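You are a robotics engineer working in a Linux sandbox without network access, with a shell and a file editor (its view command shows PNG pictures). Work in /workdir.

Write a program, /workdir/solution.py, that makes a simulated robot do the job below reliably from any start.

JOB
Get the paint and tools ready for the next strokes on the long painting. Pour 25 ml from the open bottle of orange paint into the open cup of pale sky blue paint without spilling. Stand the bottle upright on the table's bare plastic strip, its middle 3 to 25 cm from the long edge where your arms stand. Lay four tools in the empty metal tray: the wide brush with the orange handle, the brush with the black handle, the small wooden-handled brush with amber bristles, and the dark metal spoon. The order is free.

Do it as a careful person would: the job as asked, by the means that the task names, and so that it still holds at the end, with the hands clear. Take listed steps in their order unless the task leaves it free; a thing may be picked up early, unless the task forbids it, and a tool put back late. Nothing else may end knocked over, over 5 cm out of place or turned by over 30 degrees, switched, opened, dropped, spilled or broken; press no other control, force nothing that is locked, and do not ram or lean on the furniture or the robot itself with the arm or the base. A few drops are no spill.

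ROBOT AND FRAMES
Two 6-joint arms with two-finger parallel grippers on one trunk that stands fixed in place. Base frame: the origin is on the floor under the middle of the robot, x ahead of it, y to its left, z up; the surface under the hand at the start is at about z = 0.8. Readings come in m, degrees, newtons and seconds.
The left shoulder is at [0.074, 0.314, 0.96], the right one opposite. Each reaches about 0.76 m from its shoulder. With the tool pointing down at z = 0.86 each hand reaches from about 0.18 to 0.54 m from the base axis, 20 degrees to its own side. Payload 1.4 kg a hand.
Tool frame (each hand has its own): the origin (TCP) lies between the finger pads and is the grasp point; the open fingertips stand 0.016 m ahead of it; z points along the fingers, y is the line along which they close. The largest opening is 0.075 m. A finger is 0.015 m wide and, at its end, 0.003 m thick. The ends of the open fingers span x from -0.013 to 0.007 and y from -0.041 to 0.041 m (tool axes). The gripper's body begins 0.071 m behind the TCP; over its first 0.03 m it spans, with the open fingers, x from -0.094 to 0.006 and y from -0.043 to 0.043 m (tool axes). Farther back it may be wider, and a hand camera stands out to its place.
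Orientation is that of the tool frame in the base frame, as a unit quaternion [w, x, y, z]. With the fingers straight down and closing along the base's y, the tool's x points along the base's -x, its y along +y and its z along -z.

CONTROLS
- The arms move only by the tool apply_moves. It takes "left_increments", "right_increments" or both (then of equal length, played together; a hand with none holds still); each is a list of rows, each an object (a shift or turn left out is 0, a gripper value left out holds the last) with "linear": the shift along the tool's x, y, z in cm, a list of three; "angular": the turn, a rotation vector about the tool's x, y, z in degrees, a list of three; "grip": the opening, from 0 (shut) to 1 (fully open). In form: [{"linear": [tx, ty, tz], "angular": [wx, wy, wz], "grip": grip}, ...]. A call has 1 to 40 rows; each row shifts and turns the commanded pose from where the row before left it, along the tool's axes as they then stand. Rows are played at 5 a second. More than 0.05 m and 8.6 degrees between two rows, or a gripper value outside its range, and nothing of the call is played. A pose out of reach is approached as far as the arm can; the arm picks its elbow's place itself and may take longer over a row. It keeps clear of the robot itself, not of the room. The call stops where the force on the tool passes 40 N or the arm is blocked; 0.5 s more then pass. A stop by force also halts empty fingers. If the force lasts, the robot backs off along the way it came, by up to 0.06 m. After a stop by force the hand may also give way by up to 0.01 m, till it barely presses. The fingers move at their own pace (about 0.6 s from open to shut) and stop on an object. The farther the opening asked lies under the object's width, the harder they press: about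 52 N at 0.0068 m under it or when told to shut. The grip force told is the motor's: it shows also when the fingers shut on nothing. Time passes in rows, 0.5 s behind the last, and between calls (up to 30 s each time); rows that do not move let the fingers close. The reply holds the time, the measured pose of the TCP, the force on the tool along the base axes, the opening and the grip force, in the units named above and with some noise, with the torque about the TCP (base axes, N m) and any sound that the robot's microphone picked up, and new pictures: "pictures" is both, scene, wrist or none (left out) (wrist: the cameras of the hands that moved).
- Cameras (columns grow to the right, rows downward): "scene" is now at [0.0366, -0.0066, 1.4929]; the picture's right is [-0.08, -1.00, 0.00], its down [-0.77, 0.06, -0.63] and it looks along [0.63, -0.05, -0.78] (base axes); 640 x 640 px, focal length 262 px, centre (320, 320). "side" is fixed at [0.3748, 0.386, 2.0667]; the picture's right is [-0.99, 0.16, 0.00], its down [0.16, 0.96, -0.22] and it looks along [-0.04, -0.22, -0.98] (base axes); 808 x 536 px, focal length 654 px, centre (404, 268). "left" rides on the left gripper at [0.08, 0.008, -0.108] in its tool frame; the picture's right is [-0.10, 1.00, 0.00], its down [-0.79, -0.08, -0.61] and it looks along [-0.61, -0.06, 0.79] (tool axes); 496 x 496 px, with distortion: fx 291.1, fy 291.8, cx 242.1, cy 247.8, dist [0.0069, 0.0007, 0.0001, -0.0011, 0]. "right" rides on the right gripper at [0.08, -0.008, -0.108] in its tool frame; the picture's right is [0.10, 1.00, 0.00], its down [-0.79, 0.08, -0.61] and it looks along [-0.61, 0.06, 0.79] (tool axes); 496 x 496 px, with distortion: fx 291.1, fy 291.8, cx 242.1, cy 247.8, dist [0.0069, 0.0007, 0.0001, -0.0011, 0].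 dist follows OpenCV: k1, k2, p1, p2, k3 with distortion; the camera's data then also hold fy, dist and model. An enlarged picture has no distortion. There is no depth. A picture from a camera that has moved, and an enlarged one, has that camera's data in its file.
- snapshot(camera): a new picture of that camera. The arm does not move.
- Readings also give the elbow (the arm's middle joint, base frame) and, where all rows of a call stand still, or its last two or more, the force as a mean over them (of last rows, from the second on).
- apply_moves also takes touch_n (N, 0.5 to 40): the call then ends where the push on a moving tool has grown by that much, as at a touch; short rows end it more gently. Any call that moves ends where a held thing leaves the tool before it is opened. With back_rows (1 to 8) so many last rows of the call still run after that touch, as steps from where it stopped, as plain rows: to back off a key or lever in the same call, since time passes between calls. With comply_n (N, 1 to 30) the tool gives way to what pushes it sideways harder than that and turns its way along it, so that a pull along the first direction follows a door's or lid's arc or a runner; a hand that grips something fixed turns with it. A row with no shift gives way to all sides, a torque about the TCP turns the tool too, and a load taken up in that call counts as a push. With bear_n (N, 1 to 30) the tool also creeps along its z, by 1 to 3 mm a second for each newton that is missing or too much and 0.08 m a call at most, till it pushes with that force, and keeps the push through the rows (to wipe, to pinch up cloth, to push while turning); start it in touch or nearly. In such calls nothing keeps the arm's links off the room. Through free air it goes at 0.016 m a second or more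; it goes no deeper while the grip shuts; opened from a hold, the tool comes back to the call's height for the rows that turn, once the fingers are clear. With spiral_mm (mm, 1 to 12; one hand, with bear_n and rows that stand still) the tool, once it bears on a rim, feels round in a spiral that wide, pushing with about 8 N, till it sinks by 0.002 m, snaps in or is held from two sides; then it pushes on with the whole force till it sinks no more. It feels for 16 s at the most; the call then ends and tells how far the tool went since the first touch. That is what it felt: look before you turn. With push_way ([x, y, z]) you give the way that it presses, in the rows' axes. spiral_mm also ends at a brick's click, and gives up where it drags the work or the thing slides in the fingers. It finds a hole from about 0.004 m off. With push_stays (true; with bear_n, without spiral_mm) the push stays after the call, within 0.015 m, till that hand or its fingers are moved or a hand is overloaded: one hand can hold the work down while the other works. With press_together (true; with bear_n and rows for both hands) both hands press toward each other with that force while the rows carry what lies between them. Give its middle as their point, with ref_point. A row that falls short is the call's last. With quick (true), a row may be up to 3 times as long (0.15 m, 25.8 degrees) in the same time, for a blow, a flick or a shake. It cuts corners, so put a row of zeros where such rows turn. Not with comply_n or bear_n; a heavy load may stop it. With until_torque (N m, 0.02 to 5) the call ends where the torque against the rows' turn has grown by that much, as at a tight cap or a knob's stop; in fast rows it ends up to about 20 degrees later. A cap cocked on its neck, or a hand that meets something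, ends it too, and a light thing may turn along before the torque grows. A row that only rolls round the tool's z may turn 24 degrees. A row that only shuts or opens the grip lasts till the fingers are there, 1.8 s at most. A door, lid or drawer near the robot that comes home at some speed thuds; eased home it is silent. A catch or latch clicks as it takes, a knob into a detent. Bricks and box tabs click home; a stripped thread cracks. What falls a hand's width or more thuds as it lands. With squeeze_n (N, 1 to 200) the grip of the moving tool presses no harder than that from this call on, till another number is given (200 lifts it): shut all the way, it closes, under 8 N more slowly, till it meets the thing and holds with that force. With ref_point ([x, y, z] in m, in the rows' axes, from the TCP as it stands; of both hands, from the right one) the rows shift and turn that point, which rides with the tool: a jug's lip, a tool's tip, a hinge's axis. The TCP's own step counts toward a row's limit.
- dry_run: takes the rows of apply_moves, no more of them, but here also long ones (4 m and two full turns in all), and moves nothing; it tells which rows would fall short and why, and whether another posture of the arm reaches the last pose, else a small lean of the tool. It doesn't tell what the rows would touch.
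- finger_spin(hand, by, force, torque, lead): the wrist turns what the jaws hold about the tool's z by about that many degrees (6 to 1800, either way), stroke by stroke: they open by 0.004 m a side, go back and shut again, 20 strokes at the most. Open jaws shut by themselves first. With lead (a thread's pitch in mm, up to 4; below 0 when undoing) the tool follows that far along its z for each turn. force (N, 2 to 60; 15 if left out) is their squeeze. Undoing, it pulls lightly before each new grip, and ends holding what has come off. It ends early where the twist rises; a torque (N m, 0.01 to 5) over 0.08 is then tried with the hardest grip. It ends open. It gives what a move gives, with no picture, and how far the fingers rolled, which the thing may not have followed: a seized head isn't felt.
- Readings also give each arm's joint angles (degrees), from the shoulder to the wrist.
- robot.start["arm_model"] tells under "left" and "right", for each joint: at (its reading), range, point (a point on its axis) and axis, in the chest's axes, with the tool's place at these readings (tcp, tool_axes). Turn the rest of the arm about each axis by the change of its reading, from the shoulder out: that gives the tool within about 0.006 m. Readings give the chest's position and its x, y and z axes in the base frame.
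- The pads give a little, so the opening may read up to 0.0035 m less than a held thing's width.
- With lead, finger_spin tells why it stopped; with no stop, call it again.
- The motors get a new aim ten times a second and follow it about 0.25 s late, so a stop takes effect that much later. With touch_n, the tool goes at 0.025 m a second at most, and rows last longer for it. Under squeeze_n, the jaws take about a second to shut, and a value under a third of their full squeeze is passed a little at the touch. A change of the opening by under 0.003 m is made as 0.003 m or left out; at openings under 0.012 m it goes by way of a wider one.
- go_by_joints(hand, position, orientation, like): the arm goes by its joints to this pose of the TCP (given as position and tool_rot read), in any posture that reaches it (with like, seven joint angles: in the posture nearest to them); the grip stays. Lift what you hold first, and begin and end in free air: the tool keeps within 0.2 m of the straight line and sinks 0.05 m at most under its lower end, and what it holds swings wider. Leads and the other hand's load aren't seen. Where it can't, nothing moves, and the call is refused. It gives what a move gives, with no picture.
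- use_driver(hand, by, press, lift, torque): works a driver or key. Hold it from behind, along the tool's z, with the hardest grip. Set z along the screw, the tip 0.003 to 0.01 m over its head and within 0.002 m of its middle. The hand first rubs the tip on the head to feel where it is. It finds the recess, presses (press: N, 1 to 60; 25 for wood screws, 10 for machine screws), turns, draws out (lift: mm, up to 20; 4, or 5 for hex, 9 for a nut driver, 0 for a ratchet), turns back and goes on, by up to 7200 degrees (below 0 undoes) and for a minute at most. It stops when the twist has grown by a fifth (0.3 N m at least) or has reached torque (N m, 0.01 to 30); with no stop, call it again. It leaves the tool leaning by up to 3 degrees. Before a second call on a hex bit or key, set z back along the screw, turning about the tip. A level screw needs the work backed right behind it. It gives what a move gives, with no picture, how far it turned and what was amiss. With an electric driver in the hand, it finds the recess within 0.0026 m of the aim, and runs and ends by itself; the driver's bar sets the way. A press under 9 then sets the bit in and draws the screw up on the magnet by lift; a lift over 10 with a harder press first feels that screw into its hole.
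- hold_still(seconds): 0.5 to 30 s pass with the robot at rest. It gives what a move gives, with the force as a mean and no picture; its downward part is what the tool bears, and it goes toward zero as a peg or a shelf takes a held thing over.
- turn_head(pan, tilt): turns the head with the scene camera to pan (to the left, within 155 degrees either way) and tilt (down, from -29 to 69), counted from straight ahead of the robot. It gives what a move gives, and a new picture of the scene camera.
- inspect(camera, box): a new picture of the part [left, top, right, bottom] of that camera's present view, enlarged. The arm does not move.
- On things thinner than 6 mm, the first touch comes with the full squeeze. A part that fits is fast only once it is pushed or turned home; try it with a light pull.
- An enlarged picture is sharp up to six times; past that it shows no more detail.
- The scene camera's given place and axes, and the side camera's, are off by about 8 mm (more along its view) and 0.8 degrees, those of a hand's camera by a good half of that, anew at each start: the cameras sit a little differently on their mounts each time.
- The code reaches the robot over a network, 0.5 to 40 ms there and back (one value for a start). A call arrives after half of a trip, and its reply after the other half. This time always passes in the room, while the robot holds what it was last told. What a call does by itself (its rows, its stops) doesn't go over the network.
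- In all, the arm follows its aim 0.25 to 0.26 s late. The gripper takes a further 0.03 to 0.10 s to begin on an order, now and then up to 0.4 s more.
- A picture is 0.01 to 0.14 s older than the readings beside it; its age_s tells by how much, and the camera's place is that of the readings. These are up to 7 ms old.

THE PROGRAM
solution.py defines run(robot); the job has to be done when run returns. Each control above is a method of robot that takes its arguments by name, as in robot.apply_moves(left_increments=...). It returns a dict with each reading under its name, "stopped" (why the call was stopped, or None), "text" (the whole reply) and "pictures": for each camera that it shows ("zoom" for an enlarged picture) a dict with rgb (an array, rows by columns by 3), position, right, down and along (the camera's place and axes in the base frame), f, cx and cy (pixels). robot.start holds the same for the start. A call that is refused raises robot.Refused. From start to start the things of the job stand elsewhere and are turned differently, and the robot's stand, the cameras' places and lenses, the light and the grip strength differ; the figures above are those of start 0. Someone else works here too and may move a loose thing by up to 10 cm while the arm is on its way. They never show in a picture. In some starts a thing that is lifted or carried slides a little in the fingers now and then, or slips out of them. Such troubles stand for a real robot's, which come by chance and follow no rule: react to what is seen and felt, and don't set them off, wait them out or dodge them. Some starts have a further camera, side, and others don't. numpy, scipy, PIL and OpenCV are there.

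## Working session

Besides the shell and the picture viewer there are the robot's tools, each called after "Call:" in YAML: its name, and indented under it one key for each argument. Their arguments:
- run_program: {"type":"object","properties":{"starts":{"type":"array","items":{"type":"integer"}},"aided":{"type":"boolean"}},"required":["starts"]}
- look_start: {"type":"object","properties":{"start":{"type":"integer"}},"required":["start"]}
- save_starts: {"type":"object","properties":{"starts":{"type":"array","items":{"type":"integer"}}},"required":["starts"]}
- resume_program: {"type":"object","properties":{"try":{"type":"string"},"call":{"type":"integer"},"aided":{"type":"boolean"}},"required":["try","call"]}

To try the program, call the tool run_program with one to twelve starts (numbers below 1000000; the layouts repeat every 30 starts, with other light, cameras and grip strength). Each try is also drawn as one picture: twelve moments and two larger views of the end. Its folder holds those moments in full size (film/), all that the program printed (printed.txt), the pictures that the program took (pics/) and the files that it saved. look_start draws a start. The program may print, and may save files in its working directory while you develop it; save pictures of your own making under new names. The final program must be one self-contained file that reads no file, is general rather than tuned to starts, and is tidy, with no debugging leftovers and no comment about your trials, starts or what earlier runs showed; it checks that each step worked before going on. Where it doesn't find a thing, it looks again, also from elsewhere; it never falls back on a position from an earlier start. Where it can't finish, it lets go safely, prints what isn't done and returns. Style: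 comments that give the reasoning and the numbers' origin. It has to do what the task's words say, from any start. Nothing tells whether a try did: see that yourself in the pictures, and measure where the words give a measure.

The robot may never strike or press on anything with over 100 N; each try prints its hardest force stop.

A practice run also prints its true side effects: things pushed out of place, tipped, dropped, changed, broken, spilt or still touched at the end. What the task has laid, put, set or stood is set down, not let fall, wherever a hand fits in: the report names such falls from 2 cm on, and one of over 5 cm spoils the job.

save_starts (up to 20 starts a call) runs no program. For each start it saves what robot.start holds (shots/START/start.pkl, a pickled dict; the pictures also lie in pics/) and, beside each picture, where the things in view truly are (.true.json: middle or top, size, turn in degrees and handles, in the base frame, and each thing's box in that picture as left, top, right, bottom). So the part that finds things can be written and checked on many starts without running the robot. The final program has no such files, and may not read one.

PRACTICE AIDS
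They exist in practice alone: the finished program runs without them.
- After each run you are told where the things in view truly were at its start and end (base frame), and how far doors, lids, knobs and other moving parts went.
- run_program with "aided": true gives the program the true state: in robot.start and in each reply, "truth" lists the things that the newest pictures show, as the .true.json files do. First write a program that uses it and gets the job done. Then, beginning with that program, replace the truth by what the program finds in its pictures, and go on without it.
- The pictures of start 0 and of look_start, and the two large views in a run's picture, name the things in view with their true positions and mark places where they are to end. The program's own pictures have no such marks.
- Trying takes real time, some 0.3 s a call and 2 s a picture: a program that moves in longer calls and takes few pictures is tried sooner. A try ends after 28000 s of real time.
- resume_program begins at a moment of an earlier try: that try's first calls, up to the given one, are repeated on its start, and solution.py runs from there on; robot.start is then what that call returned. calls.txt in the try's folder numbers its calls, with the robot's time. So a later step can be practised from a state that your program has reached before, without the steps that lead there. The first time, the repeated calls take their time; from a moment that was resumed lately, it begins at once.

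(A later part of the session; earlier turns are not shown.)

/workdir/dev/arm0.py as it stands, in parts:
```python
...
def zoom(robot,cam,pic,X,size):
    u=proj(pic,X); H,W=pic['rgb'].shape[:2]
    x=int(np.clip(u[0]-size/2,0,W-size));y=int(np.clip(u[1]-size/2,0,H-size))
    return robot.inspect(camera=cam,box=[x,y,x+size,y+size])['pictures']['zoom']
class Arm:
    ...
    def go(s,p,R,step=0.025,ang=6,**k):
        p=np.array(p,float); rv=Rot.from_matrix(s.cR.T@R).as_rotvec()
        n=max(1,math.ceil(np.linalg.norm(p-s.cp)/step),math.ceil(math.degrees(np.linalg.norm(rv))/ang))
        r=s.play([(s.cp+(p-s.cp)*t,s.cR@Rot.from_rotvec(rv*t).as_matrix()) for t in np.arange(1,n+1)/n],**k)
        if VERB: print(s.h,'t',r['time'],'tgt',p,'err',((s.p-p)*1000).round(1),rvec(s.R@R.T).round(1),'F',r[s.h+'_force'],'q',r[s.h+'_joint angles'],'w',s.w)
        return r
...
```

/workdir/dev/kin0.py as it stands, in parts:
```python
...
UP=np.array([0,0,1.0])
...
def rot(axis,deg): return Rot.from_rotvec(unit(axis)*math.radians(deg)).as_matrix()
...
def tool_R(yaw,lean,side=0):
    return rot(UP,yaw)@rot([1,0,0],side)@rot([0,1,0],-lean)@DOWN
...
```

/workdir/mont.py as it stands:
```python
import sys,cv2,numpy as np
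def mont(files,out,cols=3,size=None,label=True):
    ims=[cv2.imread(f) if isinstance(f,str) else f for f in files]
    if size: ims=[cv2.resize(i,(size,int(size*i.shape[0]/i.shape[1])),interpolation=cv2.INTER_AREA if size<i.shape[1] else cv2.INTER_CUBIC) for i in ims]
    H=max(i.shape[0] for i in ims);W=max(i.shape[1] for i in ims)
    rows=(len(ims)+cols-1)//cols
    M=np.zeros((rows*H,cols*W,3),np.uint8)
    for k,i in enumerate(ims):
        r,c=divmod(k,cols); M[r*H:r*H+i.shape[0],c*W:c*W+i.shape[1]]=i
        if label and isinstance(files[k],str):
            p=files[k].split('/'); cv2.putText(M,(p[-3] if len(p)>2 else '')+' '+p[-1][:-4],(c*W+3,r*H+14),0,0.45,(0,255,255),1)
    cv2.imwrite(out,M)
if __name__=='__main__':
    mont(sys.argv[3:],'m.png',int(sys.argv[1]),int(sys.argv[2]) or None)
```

View /workdir/m.png

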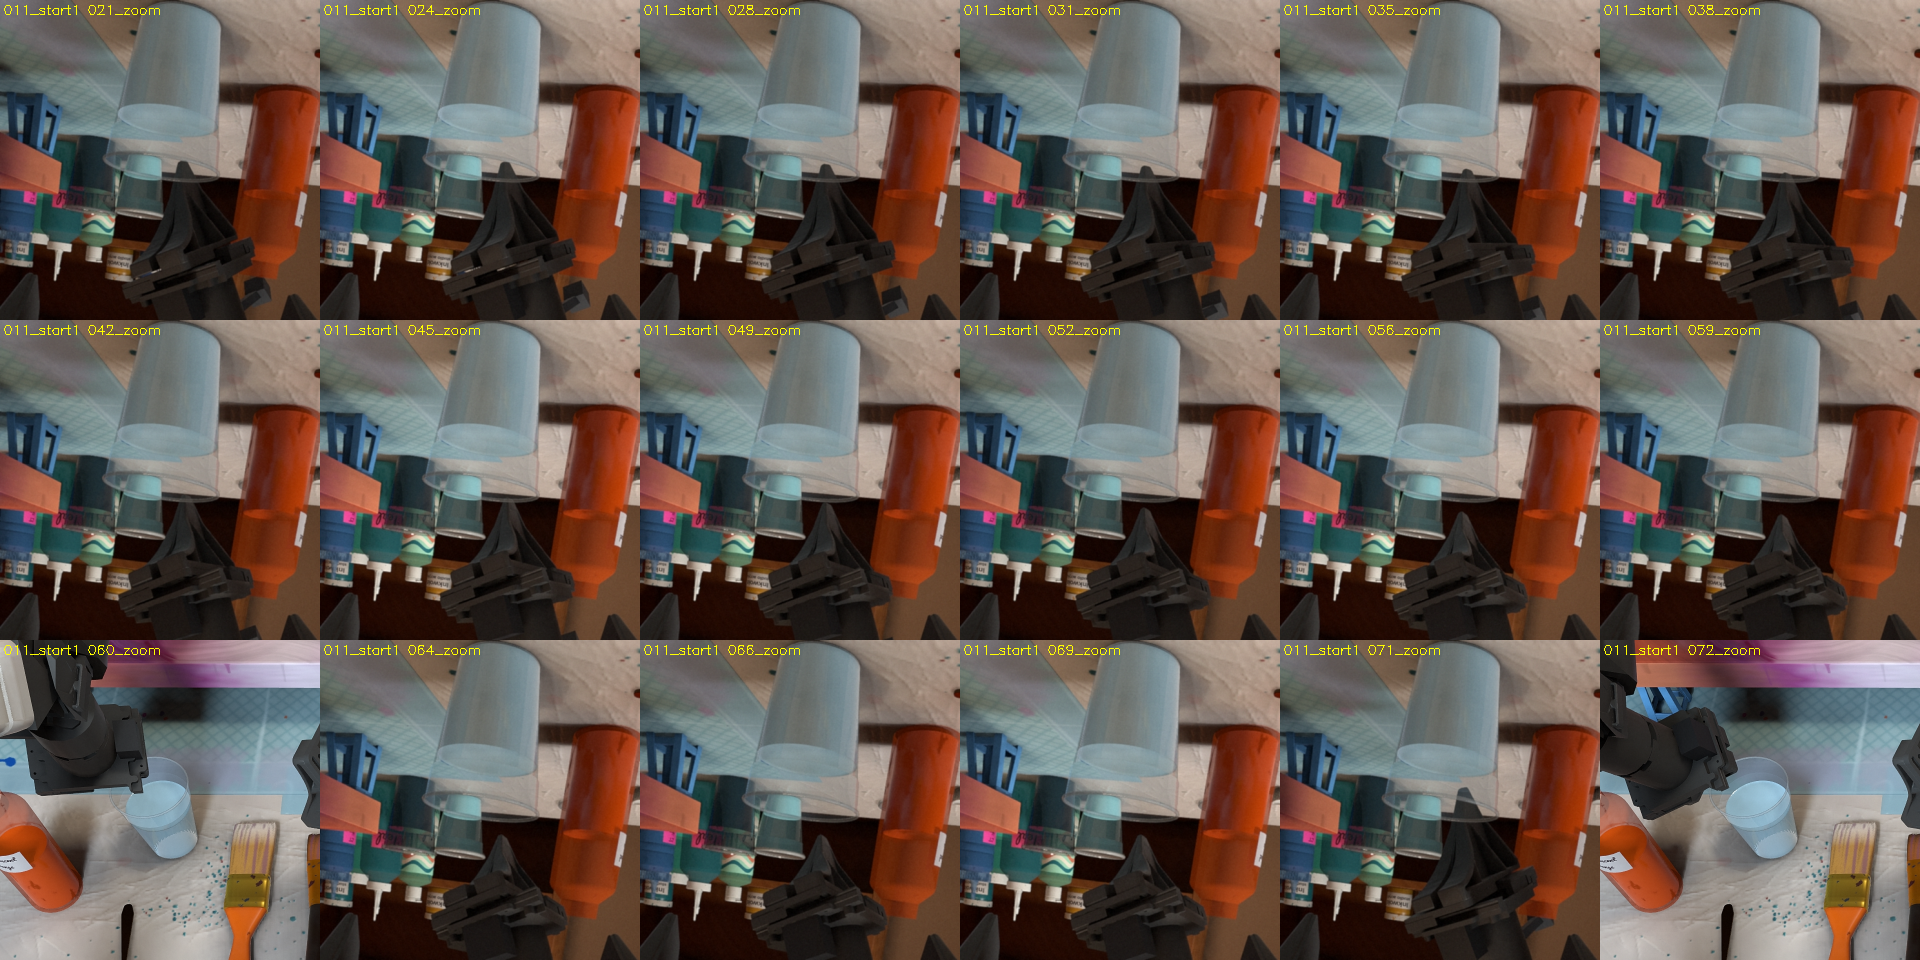

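Call:
run_program:
  starts: [16]
  aided: true

```text
start 16: the program ran to its end; ended at 71 s after 61 calls; force stops 0; side effects: bottle orange tipped; bottle orange is still touched; picture: runs/012_start16/film.png
truly, at the start (base frame, m): orange squeeze bottle middle [0.443, 0.424, 0.879], turned 55.0 degrees; sky blue paint cup middle [0.52, 0.26, 0.847], turned -90.0 degrees; bare front strip top [0.41, 0.131, 0.8], turned -90.0 degrees; wide orange brush middle [0.421, 0.165, 0.809], turned 0.0 degrees; metal drip tray middle [0.425, -0.08, 0.811], turned 0.0 degrees; black mop brush middle [0.421, 0.086, 0.81], turned 0.0 degrees; small amber brush middle [0.363, -0.25, 0.804], turned -17.0 degrees; old spoon middle [0.332, 0.231, 0.803], turned 6.0 degrees; orange nozzle tip middle [0.4, 0.55, 0.851], turned -90.0 degrees; orange nozzle cap middle [0.4, 0.55, 0.826], turned -90.0 degrees; sky blue cup lid middle [0.48, 0.65, 0.803], turned -90.0 degrees; canvas riser middle [0.73, -0.142, 0.83], turned -76.0 degrees; aqua cup lid middle [0.673, 0.663, 0.886], turned 10.0 degrees; aqua paint cup middle [0.673, 0.663, 0.843], turned 10.0 degrees
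truly, at the end (base frame, m): orange squeeze bottle middle [0.513, 0.343, 0.893], turned -12.0 degrees; sky blue paint cup middle [0.52, 0.26, 0.847], turned -90.0 degrees; bare front strip top [0.41, 0.131, 0.8], turned -90.0 degrees; wide orange brush middle [0.421, 0.165, 0.809], turned 0.0 degrees; metal drip tray middle [0.425, -0.08, 0.811], turned 0.0 degrees; black mop brush middle [0.421, 0.086, 0.81], turned 0.0 degrees; small amber brush middle [0.363, -0.25, 0.804], turned -17.0 degrees; old spoon middle [0.332, 0.231, 0.803], turned 6.0 degrees; canvas riser middle [0.726, 0.424, 0.83], turned -90.0 degrees; orange nozzle tip middle [0.4, 0.55, 0.851], turned -90.0 degrees; orange nozzle cap middle [0.4, 0.55, 0.826], turned -90.0 degrees; viridian cup lid middle [0.719, 0.582, 0.898], turned -50.0 degrees; viridian paint cup middle [0.719, 0.581, 0.849], turned -50.0 degrees; sky blue cup lid middle [0.48, 0.65, 0.803], turned -90.0 degrees; aqua cup lid middle [0.673, 0.663, 0.886], turned 10.0 degrees; aqua paint cup middle [0.673, 0.663, 0.843], turned 10.0 degrees
58 [0.511, 0.349, 0.895] 56 [-0.  2. -2.] [0.1 0.4 0. ]
60 [0.511, 0.35, 0.896] 58 [ 0.  1. -4.] [ 0.   0.2 -0. ]
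62 [0.511, 0.35, 0.897] 59 [ 0.  1. -5.] [-0.3  0.2 -0. ]
64 [0.509, 0.35, 0.9] 61 [-1.  0. -6.] [-0.3  0.7 -0.1]
66 [0.509, 0.349, 0.901] 63 [-1. -1. -7.] [-0.9  0.6 -0. ]
68 [0.509, 0.35, 0.904] 65 [-2. -1. -6.] [-0.6  0.9 -0.3]
70 [0.509, 0.35, 0.906] 67 [-2. -1. -6.] [-0.5  0.6 -0.2]
72 [0.509, 0.35, 0.909] 69 [-2. -1. -6.] [-0.5  0.5 -0.2]
74 [0.509, 0.35, 0.913] 71 [-1. -2. -5.] [-0.7  0.5 -0.1]
76 [0.51, 0.35, 0.916] 73 [-0. -2. -5.] [-0.7  0.5 -0.1]
78 [0.511, 0.35, 0.918] 75 [ 0. -1. -6.] [-0.7  0.4 -0.2]
```

```bash
cd /workdir; D=$(ls -d runs/* | tail -1); python3 mont.py 6 320 $(ls $D/pics/*_zoom.png)
```

```text
(no output)
```

View /workdir/m.png

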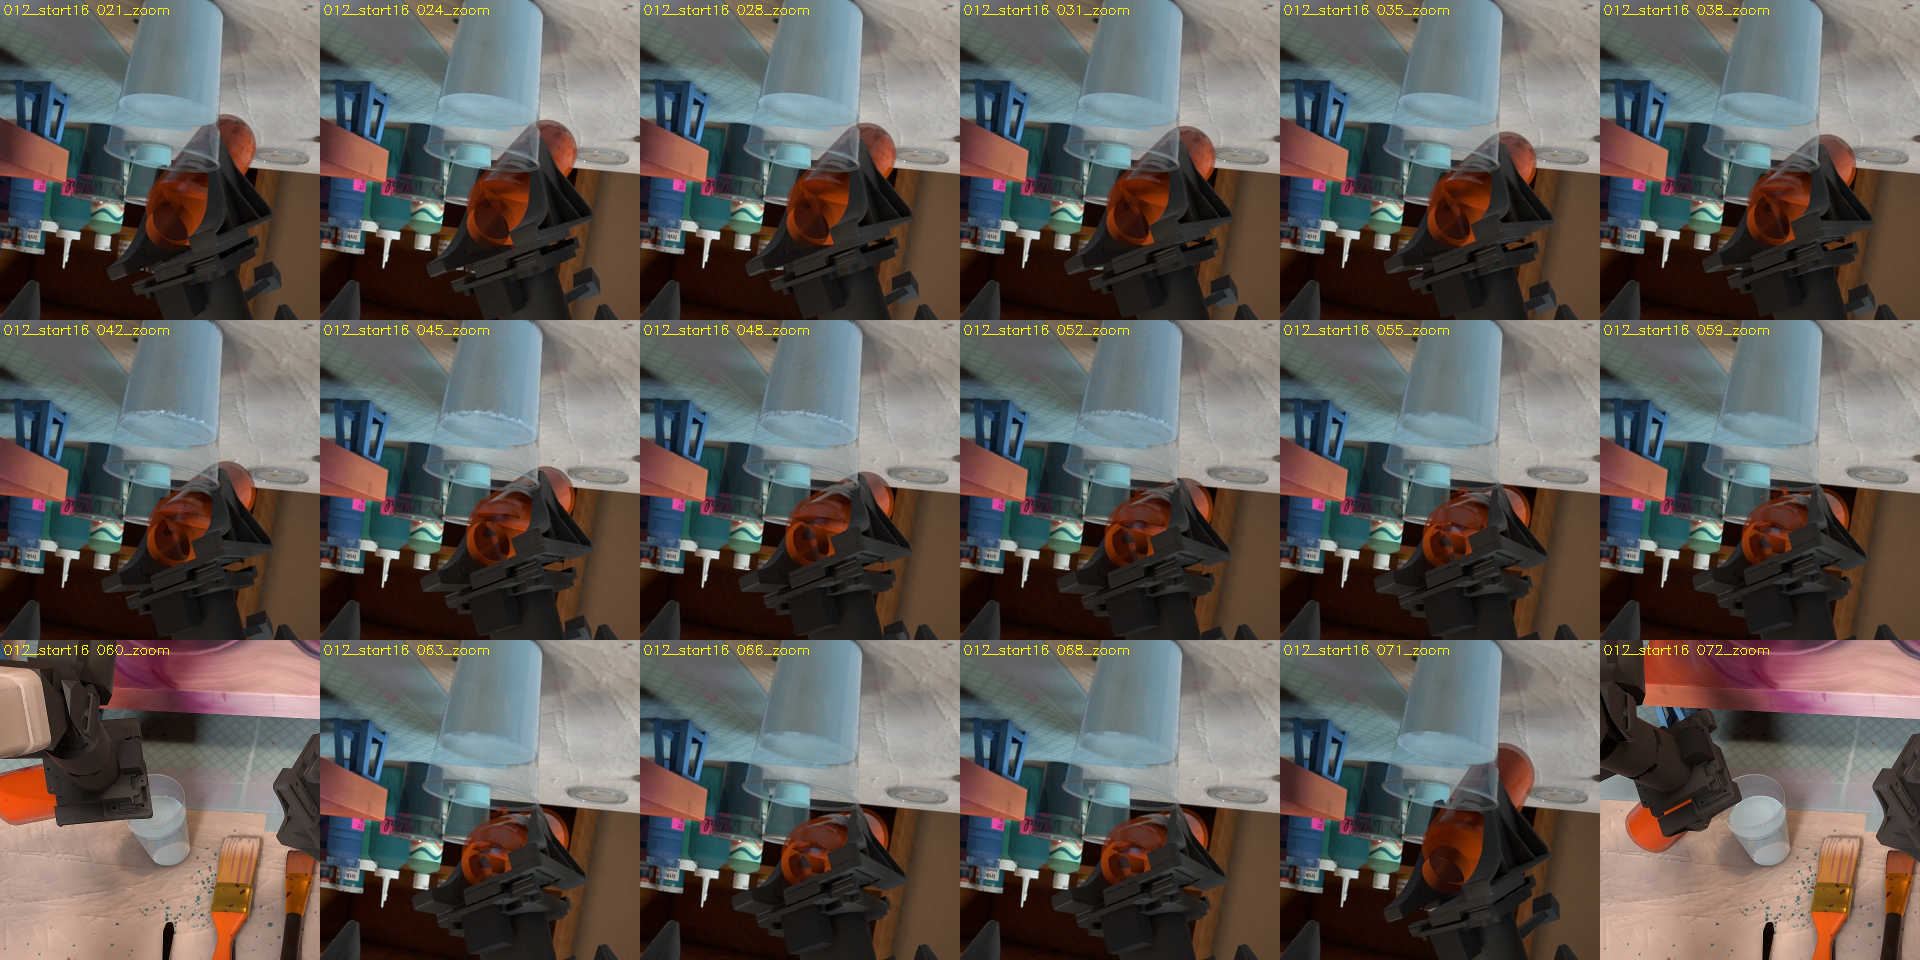

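```bash
cd /workdir; sed -n 46,54p runs/012_start16/calls.txt | tr '\n' ';'; cat > dev/exp5.py <<'E'
def run(robot):
    L=Arm(robot,'left'); c=np.array([0.52,0.26,0.847])
    ro=robot.snapshot(camera='right')['pictures']['right']
    u=np.array([math.cos(math.radians(-85)),math.sin(math.radians(-85)),0]); v=np.cross(UP,u)
    lip=np.array([0.52,0.272,0.92])
    for i in range(12):
        T=rot(v,1); L.go(lip+T@(L.cp-lip),T@L.cR,ang=1); r=robot.hold_still(seconds=0.5)
        t=[x for x in r['truth'] if 'squeeze' in x['name']][0]
        print(r['time'],t['centre'],t['tilt'],round(math.degrees(math.acos((L.R@tool_R(0,69).T@UP)[2])),1))
        zoom(robot,'right',ro,c+UP*0.04,170)
    for i in range(4):
        robot.hold_still(seconds=2); zoom(robot,'right',ro,c+UP*0.04,170)
    robot.snapshot(camera='left')
    T=rot(v,-25); L.go(lip+T@(L.cp-lip),T@L.cR,ang=3);zoom(robot,'right',ro,c+UP*0.04,170)
    sc=robot.snapshot(camera='scene')['pictures']['scene'];zoom(robot,'scene',sc,c+UP*0.03,140)
E
cat dev/kin0.py dev/arm0.py dev/exp5.py > solution.py
```

```text
46 55.3 s hold_still;47 55.3 s inspect;48 56.2 s apply_moves;49 57.7 s hold_still;50 57.7 s inspect;51 57.7 s inspect;52 57.7 s snapshot;53 61.3 s hold_still;54 61.3 s inspect;
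```

Call:
resume_program:
  try: "012_start16"
  call: 49
  aided: true

```text
start 16: the program ran to its end; ended at 93 s after 50 calls; force stops 0; side effects: bottle orange tipped; bottle orange is still touched; picture: runs/013_start16/film.png
truly, at the start (base frame, m): orange squeeze bottle middle [0.443, 0.424, 0.879], turned 55.0 degrees; sky blue paint cup middle [0.52, 0.26, 0.847], turned -90.0 degrees; bare front strip top [0.41, 0.131, 0.8], turned -90.0 degrees; wide orange brush middle [0.421, 0.165, 0.809], turned 0.0 degrees; metal drip tray middle [0.425, -0.08, 0.811], turned 0.0 degrees; black mop brush middle [0.421, 0.086, 0.81], turned 0.0 degrees; small amber brush middle [0.363, -0.25, 0.804], turned -17.0 degrees; old spoon middle [0.332, 0.231, 0.803], turned 6.0 degrees; orange nozzle tip middle [0.4, 0.55, 0.851], turned -90.0 degrees; orange nozzle cap middle [0.4, 0.55, 0.826], turned -90.0 degrees; sky blue cup lid middle [0.48, 0.65, 0.803], turned -90.0 degrees; canvas riser middle [0.73, -0.142, 0.83], turned -76.0 degrees; aqua cup lid middle [0.673, 0.663, 0.886], turned 10.0 degrees; aqua paint cup middle [0.673, 0.663, 0.843], turned 10.0 degrees
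truly, at the end (base frame, m): orange squeeze bottle middle [0.516, 0.347, 0.903], turned -8.0 degrees; sky blue paint cup middle [0.52, 0.26, 0.847], turned -90.0 degrees; bare front strip top [0.41, 0.131, 0.8], turned -90.0 degrees; wide orange brush middle [0.421, 0.165, 0.809], turned 0.0 degrees; metal drip tray middle [0.425, -0.08, 0.811], turned 0.0 degrees; black mop brush middle [0.421, 0.086, 0.81], turned 0.0 degrees; small amber brush middle [0.363, -0.25, 0.804], turned -17.0 degrees; old spoon middle [0.332, 0.231, 0.803], turned 6.0 degrees; canvas riser middle [0.726, 0.424, 0.83], turned -90.0 degrees; orange nozzle tip middle [0.4, 0.55, 0.851], turned -90.0 degrees; orange nozzle cap middle [0.4, 0.55, 0.826], turned -90.0 degrees; viridian cup lid middle [0.719, 0.582, 0.898], turned -50.0 degrees; viridian paint cup middle [0.719, 0.581, 0.849], turned -50.0 degrees; sky blue cup lid middle [0.48, 0.65, 0.803], turned -90.0 degrees; aqua cup lid middle [0.673, 0.663, 0.886], turned 10.0 degrees; aqua paint cup middle [0.673, 0.663, 0.843], turned 10.0 degrees
59.6 [0.511, 0.35, 0.919] 76 78.4
61.6 [0.511, 0.35, 0.92] 77 79.1
63.3 [0.511, 0.35, 0.922] 78 80.2
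65.0 [0.511, 0.35, 0.923] 79 81.2
67.0 [0.511, 0.35, 0.925] 80 82.2
68.7 [0.512, 0.351, 0.927] 81 83.2
70.6 [0.513, 0.35, 0.929] 82 84.5
72.4 [0.512, 0.35, 0.931] 83 85.5
74.3 [0.512, 0.35, 0.933] 84 86.5
76.2 [0.513, 0.351, 0.934] 85 87.5
78.2 [0.514, 0.35, 0.936] 86 88.3
80.1 [0.514, 0.35, 0.937] 87 89.4
```

```bash
cd /workdir; D=$(ls -d runs/* | tail -1); python3 mont.py 6 320 $(ls $D/pics/*_zoom.png | tail -18)
```

```text
(no output)
```

View /workdir/m.png

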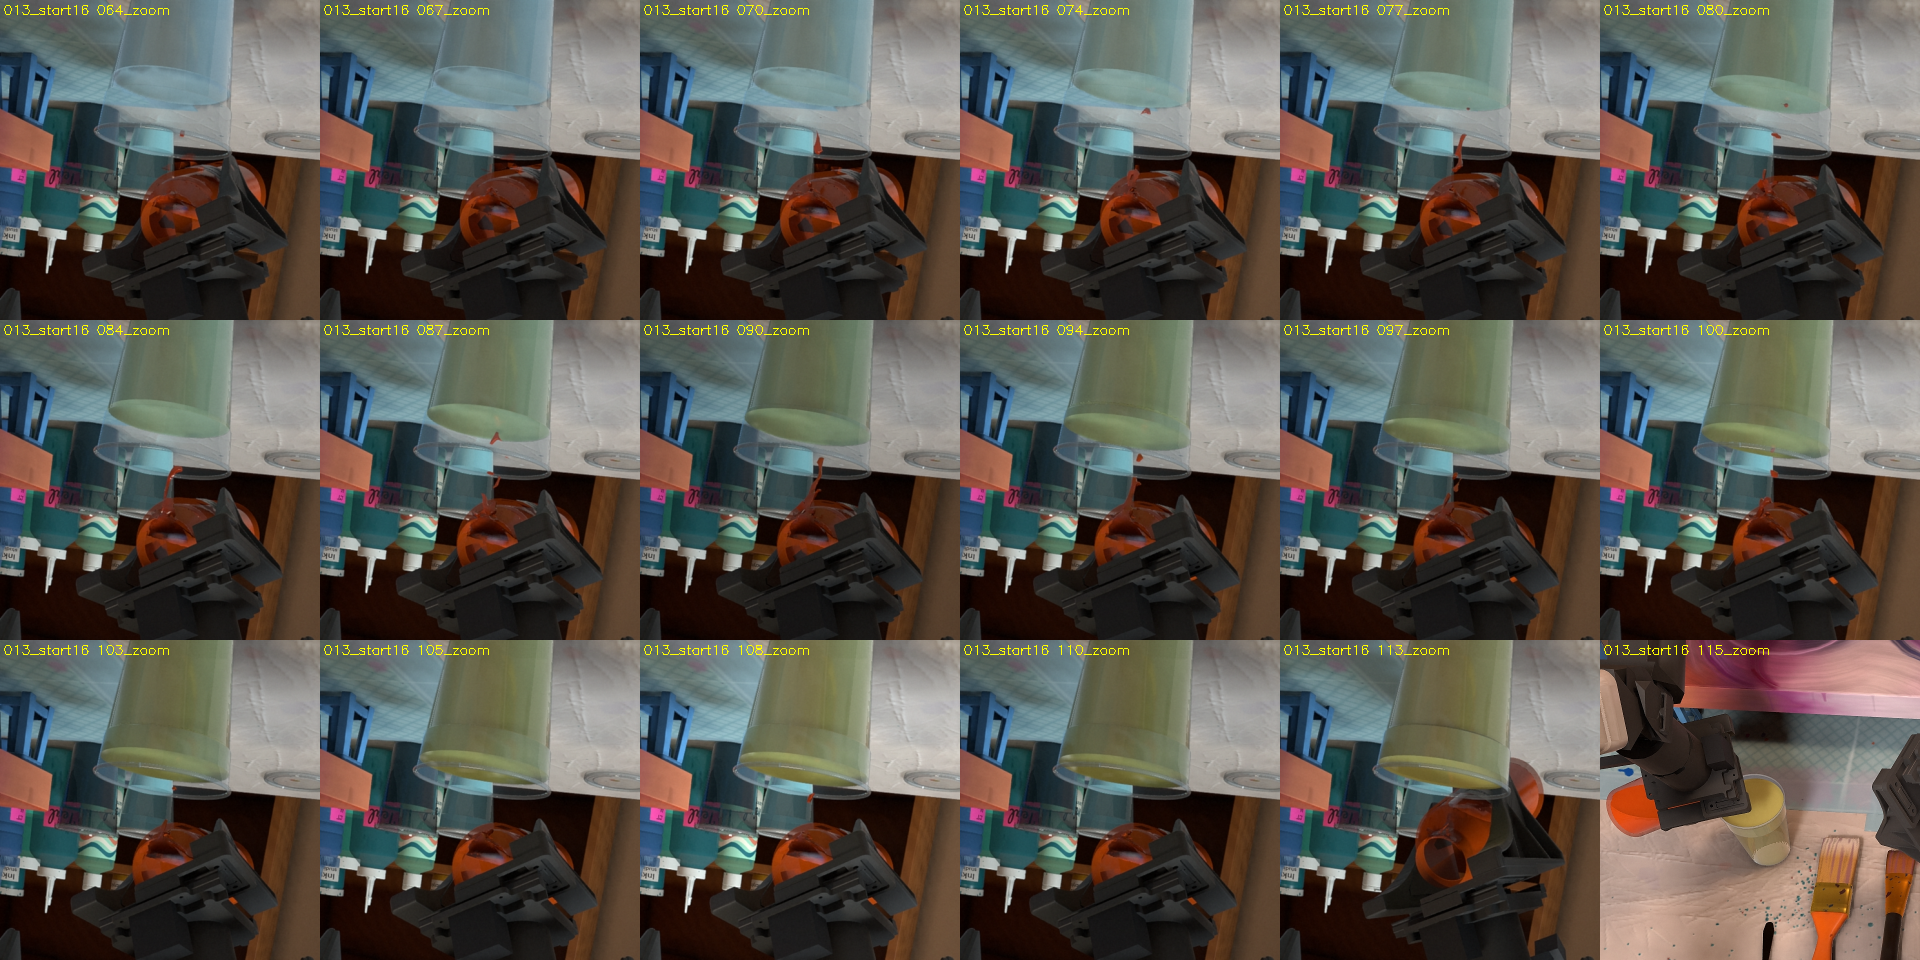

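```bash
cd /workdir; ls; ls dev runs; cat dev/kin0.py; cat dev/arm0.py
```

```text
dev
m.png
m1.png
mont.py
pics
runs
shots
solution.py
start0
tab.py
dev:
arm0.py
exp0.py
exp1.py
exp2.py
exp3.py
exp4.py
exp5.py
feas.py
fing.py
kin0.py

runs:
003_start1
004_start1
005_start1
006_start1
007_start1
008_start1
009_start1
010_start1
010_start14
010_start15
010_start16
010_start2
010_start5
010_start7
010_start9
011_start1
012_start16
013_start16
import numpy as np, cv2, math
from scipy.spatial.transform import Rotation as Rot
UP=np.array([0,0,1.0])
def unit(v): 
    v=np.asarray(v,float); return v/np.linalg.norm(v)
def rot(axis,deg): return Rot.from_rotvec(unit(axis)*math.radians(deg)).as_matrix()
def quat_R(q): return Rot.from_quat([q[1],q[2],q[3],q[0]]).as_matrix()
def R_quat(R):
    q=Rot.from_matrix(R).as_quat(); return [float(q[3]),float(q[0]),float(q[1]),float(q[2])]
def rvec(R): return np.degrees(Rot.from_matrix(R).as_rotvec())
DOWN=np.diag([-1.,1,-1])
def tool_R(yaw,lean,side=0):
    return rot(UP,yaw)@rot([1,0,0],side)@rot([0,1,0],-lean)@DOWN
class Kin:
    def __init__(s,model,chest):
        keep=[0,1,3,4,5,6]
        s.at=np.array(model['at'])[keep]; s.rng=np.array(model['range'])[keep]
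        s.pt=np.array(model['point'])[keep]+chest; s.ax=np.array([unit(model['axis'][i]) for i in keep])
        s.tcp=np.array(model['tcp'])+chest; s.R0=np.array(model['tool_axes']).T
    def fk(s,q):
        R=np.eye(3);t=np.zeros(3);pts=[]
        for i in range(6):
            pts.append(R@s.pt[i]+t)
            Ri=rot(s.ax[i],q[i]-s.at[i])
            t=t+R@(s.pt[i]-Ri@s.pt[i]); R=R@Ri
        return R@s.tcp+t,R@s.R0,pts
def ik(p,R,side):
    """angles in the robot's convention; side +1 left"""
    W=p-0.1666*R[:,2]-0.0437*R[:,0]
    d=W-np.array([0.06,0.3*side,0.96])
    az=math.atan2(d[1],d[0]); e=np.array([math.cos(az),math.sin(az),0]); n=np.array([-e[1],e[0],0])
    z=R[:,2]; pitch=math.atan2(-z[2],z@e); out=math.asin(np.clip(z@n,-1,1))
    a=e*math.cos(pitch)-UP*math.sin(pitch); x0=np.cross(n,a); y0=np.cross(z,x0)
    roll=math.atan2(R[:,0]@y0,R[:,0]@x0)
    r=d@e-0.02-0.074*math.cos(pitch); h=d[2]+0.074*math.sin(pitch)
    L1,L2=0.264,0.2523; D=math.hypot(r,h)
    if D>L1+L2 or D<0.02: return None
    A=math.acos((L1*L1+D*D-L2*L2)/(2*L1*D)); B=math.acos((L1*L1+L2*L2-D*D)/(2*L1*L2))
    q2=90-math.degrees(math.atan2(h,r)+A); q3=180-math.degrees(B)+13.76
    q4=math.degrees(pitch)+90-q2-q3
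    return np.array([-side*math.degrees(az),q2,q3,q4,90+side*math.degrees(out),-side*math.degrees(roll)])
VERB=0
np.set_printoptions(precision=4,suppress=True,linewidth=200)
def proj(p,X):
    d=np.array(X)-p['position']; z=d@p['along']
    return np.array([p['cx']+p['f']*(d@p['right'])/z,p['cy']+p['f']*(d@p['down'])/z])
def zoom(robot,cam,pic,X,size):
    u=proj(pic,X); H,W=pic['rgb'].shape[:2]
    x=int(np.clip(u[0]-size/2,0,W-size));y=int(np.clip(u[1]-size/2,0,H-size))
    return robot.inspect(camera=cam,box=[x,y,x+size,y+size])['pictures']['zoom']
class Arm:
    def __init__(s,robot,h):
        s.robot=robot;s.h=h;s.side=1 if h=='left' else -1
        s.read(robot.start); s.cp,s.cR=s.p.copy(),s.R.copy()
    def read(s,r):
        s.r=r;s.p=np.array(r[s.h+'_position']);s.R=quat_R(r[s.h+'_tool_rot']);s.w=r[s.h+'_grip_width']
    def play(s,poses,grip=None,**k):
        rows=[]
        for p,R in poses:
            rows.append({'linear':[float(x) for x in s.cR.T@(p-s.cp)*100],'angular':[float(x) for x in rvec(s.cR.T@R)]})
            if grip is not None: rows[-1]['grip']=grip
            s.cp,s.cR=p.copy(),R.copy()
        for i in range(0,len(rows),40):
            kk=dict(k)
            if i+40<len(rows): kk.pop('pictures',None)
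            r=s.robot.apply_moves(**{s.h+'_increments':rows[i:i+40]},**kk); s.read(r)
            bad=[(x,r[x]) for x in r if 'reach' in x or 'sound' in x]
            if r['stopped'] or bad: print('!!',r['stopped'],bad)
            if r['stopped'] or any('reach' in x for x in r): s.cp,s.cR=s.p.copy(),s.R.copy(); break
        return r
    def go(s,p,R,step=0.025,ang=6,**k):
        p=np.array(p,float); rv=Rot.from_matrix(s.cR.T@R).as_rotvec()
        n=max(1,math.ceil(np.linalg.norm(p-s.cp)/step),math.ceil(math.degrees(np.linalg.norm(rv))/ang))
        r=s.play([(s.cp+(p-s.cp)*t,s.cR@Rot.from_rotvec(rv*t).as_matrix()) for t in np.arange(1,n+1)/n],**k)
        if VERB: print(s.h,'t',r['time'],'tgt',p,'err',((s.p-p)*1000).round(1),rvec(s.R@R.T).round(1),'F',r[s.h+'_force'],'q',r[s.h+'_joint angles'],'w',s.w)
        return r
    def settle(s,p,R,n=2,**k):
        for i in range(n):
            r=s.go(s.cp+(p-s.p)*0.8,Rot.from_rotvec(np.radians(rvec(R@s.R.T))*0.6).as_matrix()@s.cR,**(k if i==n-1 else {}))
        return r
```

```bash
cd /workdir; cat dev/feas.py; cat tab.py mont.py; cat solution.py | tail -90
```

```text
from kin0 import *
LO=np.array([-148,-88,2,-88,2,-118]);HI=np.array([173,118,175,88,178,118])
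def margin(p,R,side):
    q=ik(p,R,side)
    if q is None: return -99
    return min(np.min(q-LO),np.min(HI-q))
def grip_pts(w):
    P=[]
    for z,x0,t in ((0.016,-0.01,0.003),(0,-0.022,0.008),(-0.02,-0.04,0.014),(-0.04,-0.056,0.022),(-0.055,-0.08,0.033),(-0.062,-0.097,0.037)):
        for x in np.linspace(x0,0.008,5):
            for y in (w/2,w/2+t):
                P+=[(x,y,z),(x,-y,z)]
    for x in np.linspace(-0.094,0.006,5):
        for y in np.linspace(-w/2-0.037,w/2+0.037,7):
            for z in (-0.071,-0.09): P.append((x,y,z))
    for z in (-0.11,-0.14,-0.17,-0.2):
        for a in range(0,360,45): P.append((-0.044+0.035*math.cos(math.radians(a)),0.035*math.sin(math.radians(a)),z))
    for x in (0.07,0.10):
        for y in (-0.02,0.02):
            for z in (-0.10,-0.135): P.append((x,y,z))
    return np.array(P)
def pose(cup,psi,sig,tau,lean=69,hg=0.085,clear=0.03):
    R0=tool_R(psi-sig,lean); u=np.array([math.cos(math.radians(psi)),math.sin(math.radians(psi)),0]); v=np.cross(UP,u)
    T=rot(v,tau); lip=np.array([cup[0],cup[1],0.894+clear])-0.01*u
    return lip-T@(UP*(0.158-hg)+0.018*u-0.012*R0[:,2]),T@R0
if __name__=='__main__':
  G=grip_pts(0.06)
  for cup in [(0.45,0.21),(0.594,0.293)]:
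    print(cup,' cols sigma',list(range(15,-91,-15)))
    for psi in range(-45,-121,-15):
        s=''
        for sig in range(15,-91,-15):
            m=99;c=1
            for tau in (45,60,70,80):
                p,R=pose(cup,psi,sig,tau); m=min(m,margin(p,R,1))
                if tau>=60:
                    X=G@R.T+p; d=np.hypot(np.maximum(np.hypot(X[:,0]-cup[0],X[:,1]-cup[1])-0.04,0),np.maximum(X[:,2]-0.894,0)); c=min(c,d.min())
            s+=f' {m:4.0f}/{c*1000:<3.0f}'
        print(f'{psi:5d}',s)
import pickle,json,glob,os,numpy as np
names=['orange squeeze bottle','sky blue paint cup','wide orange brush','black mop brush','small amber brush','old spoon','metal drip tray','orange nozzle cap','sky blue cup lid','bare front strip']
T={}
for s in sorted(int(x) for x in os.listdir('shots')):
    d=pickle.load(open(f'shots/{s}/start.pkl','rb'))
    th={}
    for f in glob.glob(f'shots/{s}/pics/*.true.json'):
        for t in json.load(open(f))['things']: th[t['name']]=t
    T[s]=(d,th)
if __name__=='__main__':
  for n in names:
    print(n)
    for s,(d,th) in T.items():
        t=th.get(n)
        print('  ',s,None if t is None else (t.get('centre',t.get('top')),t['size'],t['yaw'],t.get('tilt')))
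  for s,(d,th) in T.items():
    print(s,list(d['pictures']),d['left_position'],d['right_position'],d['head pan, tilt'],d['chest position'],d['pictures']['scene']['f'],[n for n in th if n not in names])
import sys,cv2,numpy as np
def mont(files,out,cols=3,size=None,label=True):
    ims=[cv2.imread(f) if isinstance(f,str) else f for f in files]
    if size: ims=[cv2.resize(i,(size,int(size*i.shape[0]/i.shape[1])),interpolation=cv2.INTER_AREA if size<i.shape[1] else cv2.INTER_CUBIC) for i in ims]
    H=max(i.shape[0] for i in ims);W=max(i.shape[1] for i in ims)
    rows=(len(ims)+cols-1)//cols
    M=np.zeros((rows*H,cols*W,3),np.uint8)
    for k,i in enumerate(ims):
        r,c=divmod(k,cols); M[r*H:r*H+i.shape[0],c*W:c*W+i.shape[1]]=i
        if label and isinstance(files[k],str):
            p=files[k].split('/'); cv2.putText(M,(p[-3] if len(p)>2 else '')+' '+p[-1][:-4],(c*W+3,r*H+14),0,0.45,(0,255,255),1)
    cv2.imwrite(out,M)
if __name__=='__main__':
    mont(sys.argv[3:],'m.png',int(sys.argv[1]),int(sys.argv[2]) or None)
def rot(axis,deg): return Rot.from_rotvec(unit(axis)*math.radians(deg)).as_matrix()
def quat_R(q): return Rot.from_quat([q[1],q[2],q[3],q[0]]).as_matrix()
def R_quat(R):
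    q=Rot.from_matrix(R).as_quat(); return [float(q[3]),float(q[0]),float(q[1]),float(q[2])]
def rvec(R): return np.degrees(Rot.from_matrix(R).as_rotvec())
DOWN=np.diag([-1.,1,-1])
def tool_R(yaw,lean,side=0):
    return rot(UP,yaw)@rot([1,0,0],side)@rot([0,1,0],-lean)@DOWN
class Kin:
    def __init__(s,model,chest):
        keep=[0,1,3,4,5,6]
        s.at=np.array(model['at'])[keep]; s.rng=np.array(model['range'])[keep]
        s.pt=np.array(model['point'])[keep]+chest; s.ax=np.array([unit(model['axis'][i]) for i in keep])
        s.tcp=np.array(model['tcp'])+chest; s.R0=np.array(model['tool_axes']).T
    def fk(s,q):
        R=np.eye(3);t=np.zeros(3);pts=[]
        for i in range(6):
            pts.append(R@s.pt[i]+t)
            Ri=rot(s.ax[i],q[i]-s.at[i])
            t=t+R@(s.pt[i]-Ri@s.pt[i]); R=R@Ri
        return R@s.tcp+t,R@s.R0,pts
def ik(p,R,side):
    """angles in the robot's convention; side +1 left"""
    W=p-0.1666*R[:,2]-0.0437*R[:,0]
    d=W-np.array([0.06,0.3*side,0.96])
    az=math.atan2(d[1],d[0]); e=np.array([math.cos(az),math.sin(az),0]); n=np.array([-e[1],e[0],0])
    z=R[:,2]; pitch=math.atan2(-z[2],z@e); out=math.asin(np.clip(z@n,-1,1))
    a=e*math.cos(pitch)-UP*math.sin(pitch); x0=np.cross(n,a); y0=np.cross(z,x0)
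    roll=math.atan2(R[:,0]@y0,R[:,0]@x0)
    r=d@e-0.02-0.074*math.cos(pitch); h=d[2]+0.074*math.sin(pitch)
    L1,L2=0.264,0.2523; D=math.hypot(r,h)
    if D>L1+L2 or D<0.02: return None
    A=math.acos((L1*L1+D*D-L2*L2)/(2*L1*D)); B=math.acos((L1*L1+L2*L2-D*D)/(2*L1*L2))
    q2=90-math.degrees(math.atan2(h,r)+A); q3=180-math.degrees(B)+13.76
    q4=math.degrees(pitch)+90-q2-q3
    return np.array([-side*math.degrees(az),q2,q3,q4,90+side*math.degrees(out),-side*math.degrees(roll)])
VERB=0
np.set_printoptions(precision=4,suppress=True,linewidth=200)
def proj(p,X):
    d=np.array(X)-p['position']; z=d@p['along']
    return np.array([p['cx']+p['f']*(d@p['right'])/z,p['cy']+p['f']*(d@p['down'])/z])
def zoom(robot,cam,pic,X,size):
    u=proj(pic,X); H,W=pic['rgb'].shape[:2]
    x=int(np.clip(u[0]-size/2,0,W-size));y=int(np.clip(u[1]-size/2,0,H-size))
    return robot.inspect(camera=cam,box=[x,y,x+size,y+size])['pictures']['zoom']
class Arm:
    def __init__(s,robot,h):
        s.robot=robot;s.h=h;s.side=1 if h=='left' else -1
        s.read(robot.start); s.cp,s.cR=s.p.copy(),s.R.copy()
    def read(s,r):
        s.r=r;s.p=np.array(r[s.h+'_position']);s.R=quat_R(r[s.h+'_tool_rot']);s.w=r[s.h+'_grip_width']
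    def play(s,poses,grip=None,**k):
        rows=[]
        for p,R in poses:
            rows.append({'linear':[float(x) for x in s.cR.T@(p-s.cp)*100],'angular':[float(x) for x in rvec(s.cR.T@R)]})
            if grip is not None: rows[-1]['grip']=grip
            s.cp,s.cR=p.copy(),R.copy()
        for i in range(0,len(rows),40):
            kk=dict(k)
            if i+40<len(rows): kk.pop('pictures',None)
            r=s.robot.apply_moves(**{s.h+'_increments':rows[i:i+40]},**kk); s.read(r)
            bad=[(x,r[x]) for x in r if 'reach' in x or 'sound' in x]
            if r['stopped'] or bad: print('!!',r['stopped'],bad)
            if r['stopped'] or any('reach' in x for x in r): s.cp,s.cR=s.p.copy(),s.R.copy(); break
        return r
    def go(s,p,R,step=0.025,ang=6,**k):
        p=np.array(p,float); rv=Rot.from_matrix(s.cR.T@R).as_rotvec()
        n=max(1,math.ceil(np.linalg.norm(p-s.cp)/step),math.ceil(math.degrees(np.linalg.norm(rv))/ang))
        r=s.play([(s.cp+(p-s.cp)*t,s.cR@Rot.from_rotvec(rv*t).as_matrix()) for t in np.arange(1,n+1)/n],**k)
        if VERB: print(s.h,'t',r['time'],'tgt',p,'err',((s.p-p)*1000).round(1),rvec(s.R@R.T).round(1),'F',r[s.h+'_force'],'q',r[s.h+'_joint angles'],'w',s.w)
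        return r
    def settle(s,p,R,n=2,**k):
        for i in range(n):
            r=s.go(s.cp+(p-s.p)*0.8,Rot.from_rotvec(np.radians(rvec(R@s.R.T))*0.6).as_matrix()@s.cR,**(k if i==n-1 else {}))
        return r
def run(robot):
    L=Arm(robot,'left'); c=np.array([0.52,0.26,0.847])
    ro=robot.snapshot(camera='right')['pictures']['right']
    u=np.array([math.cos(math.radians(-85)),math.sin(math.radians(-85)),0]); v=np.cross(UP,u)
    lip=np.array([0.52,0.272,0.92])
    for i in range(12):
        T=rot(v,1); L.go(lip+T@(L.cp-lip),T@L.cR,ang=1); r=robot.hold_still(seconds=0.5)
        t=[x for x in r['truth'] if 'squeeze' in x['name']][0]
        print(r['time'],t['centre'],t['tilt'],round(math.degrees(math.acos((L.R@tool_R(0,69).T@UP)[2])),1))
        zoom(robot,'right',ro,c+UP*0.04,170)
    for i in range(4):
        robot.hold_still(seconds=2); zoom(robot,'right',ro,c+UP*0.04,170)
    robot.snapshot(camera='left')
    T=rot(v,-25); L.go(lip+T@(L.cp-lip),T@L.cR,ang=3);zoom(robot,'right',ro,c+UP*0.04,170)
    sc=robot.snapshot(camera='scene')['pictures']['scene'];zoom(robot,'scene',sc,c+UP*0.03,140)
```

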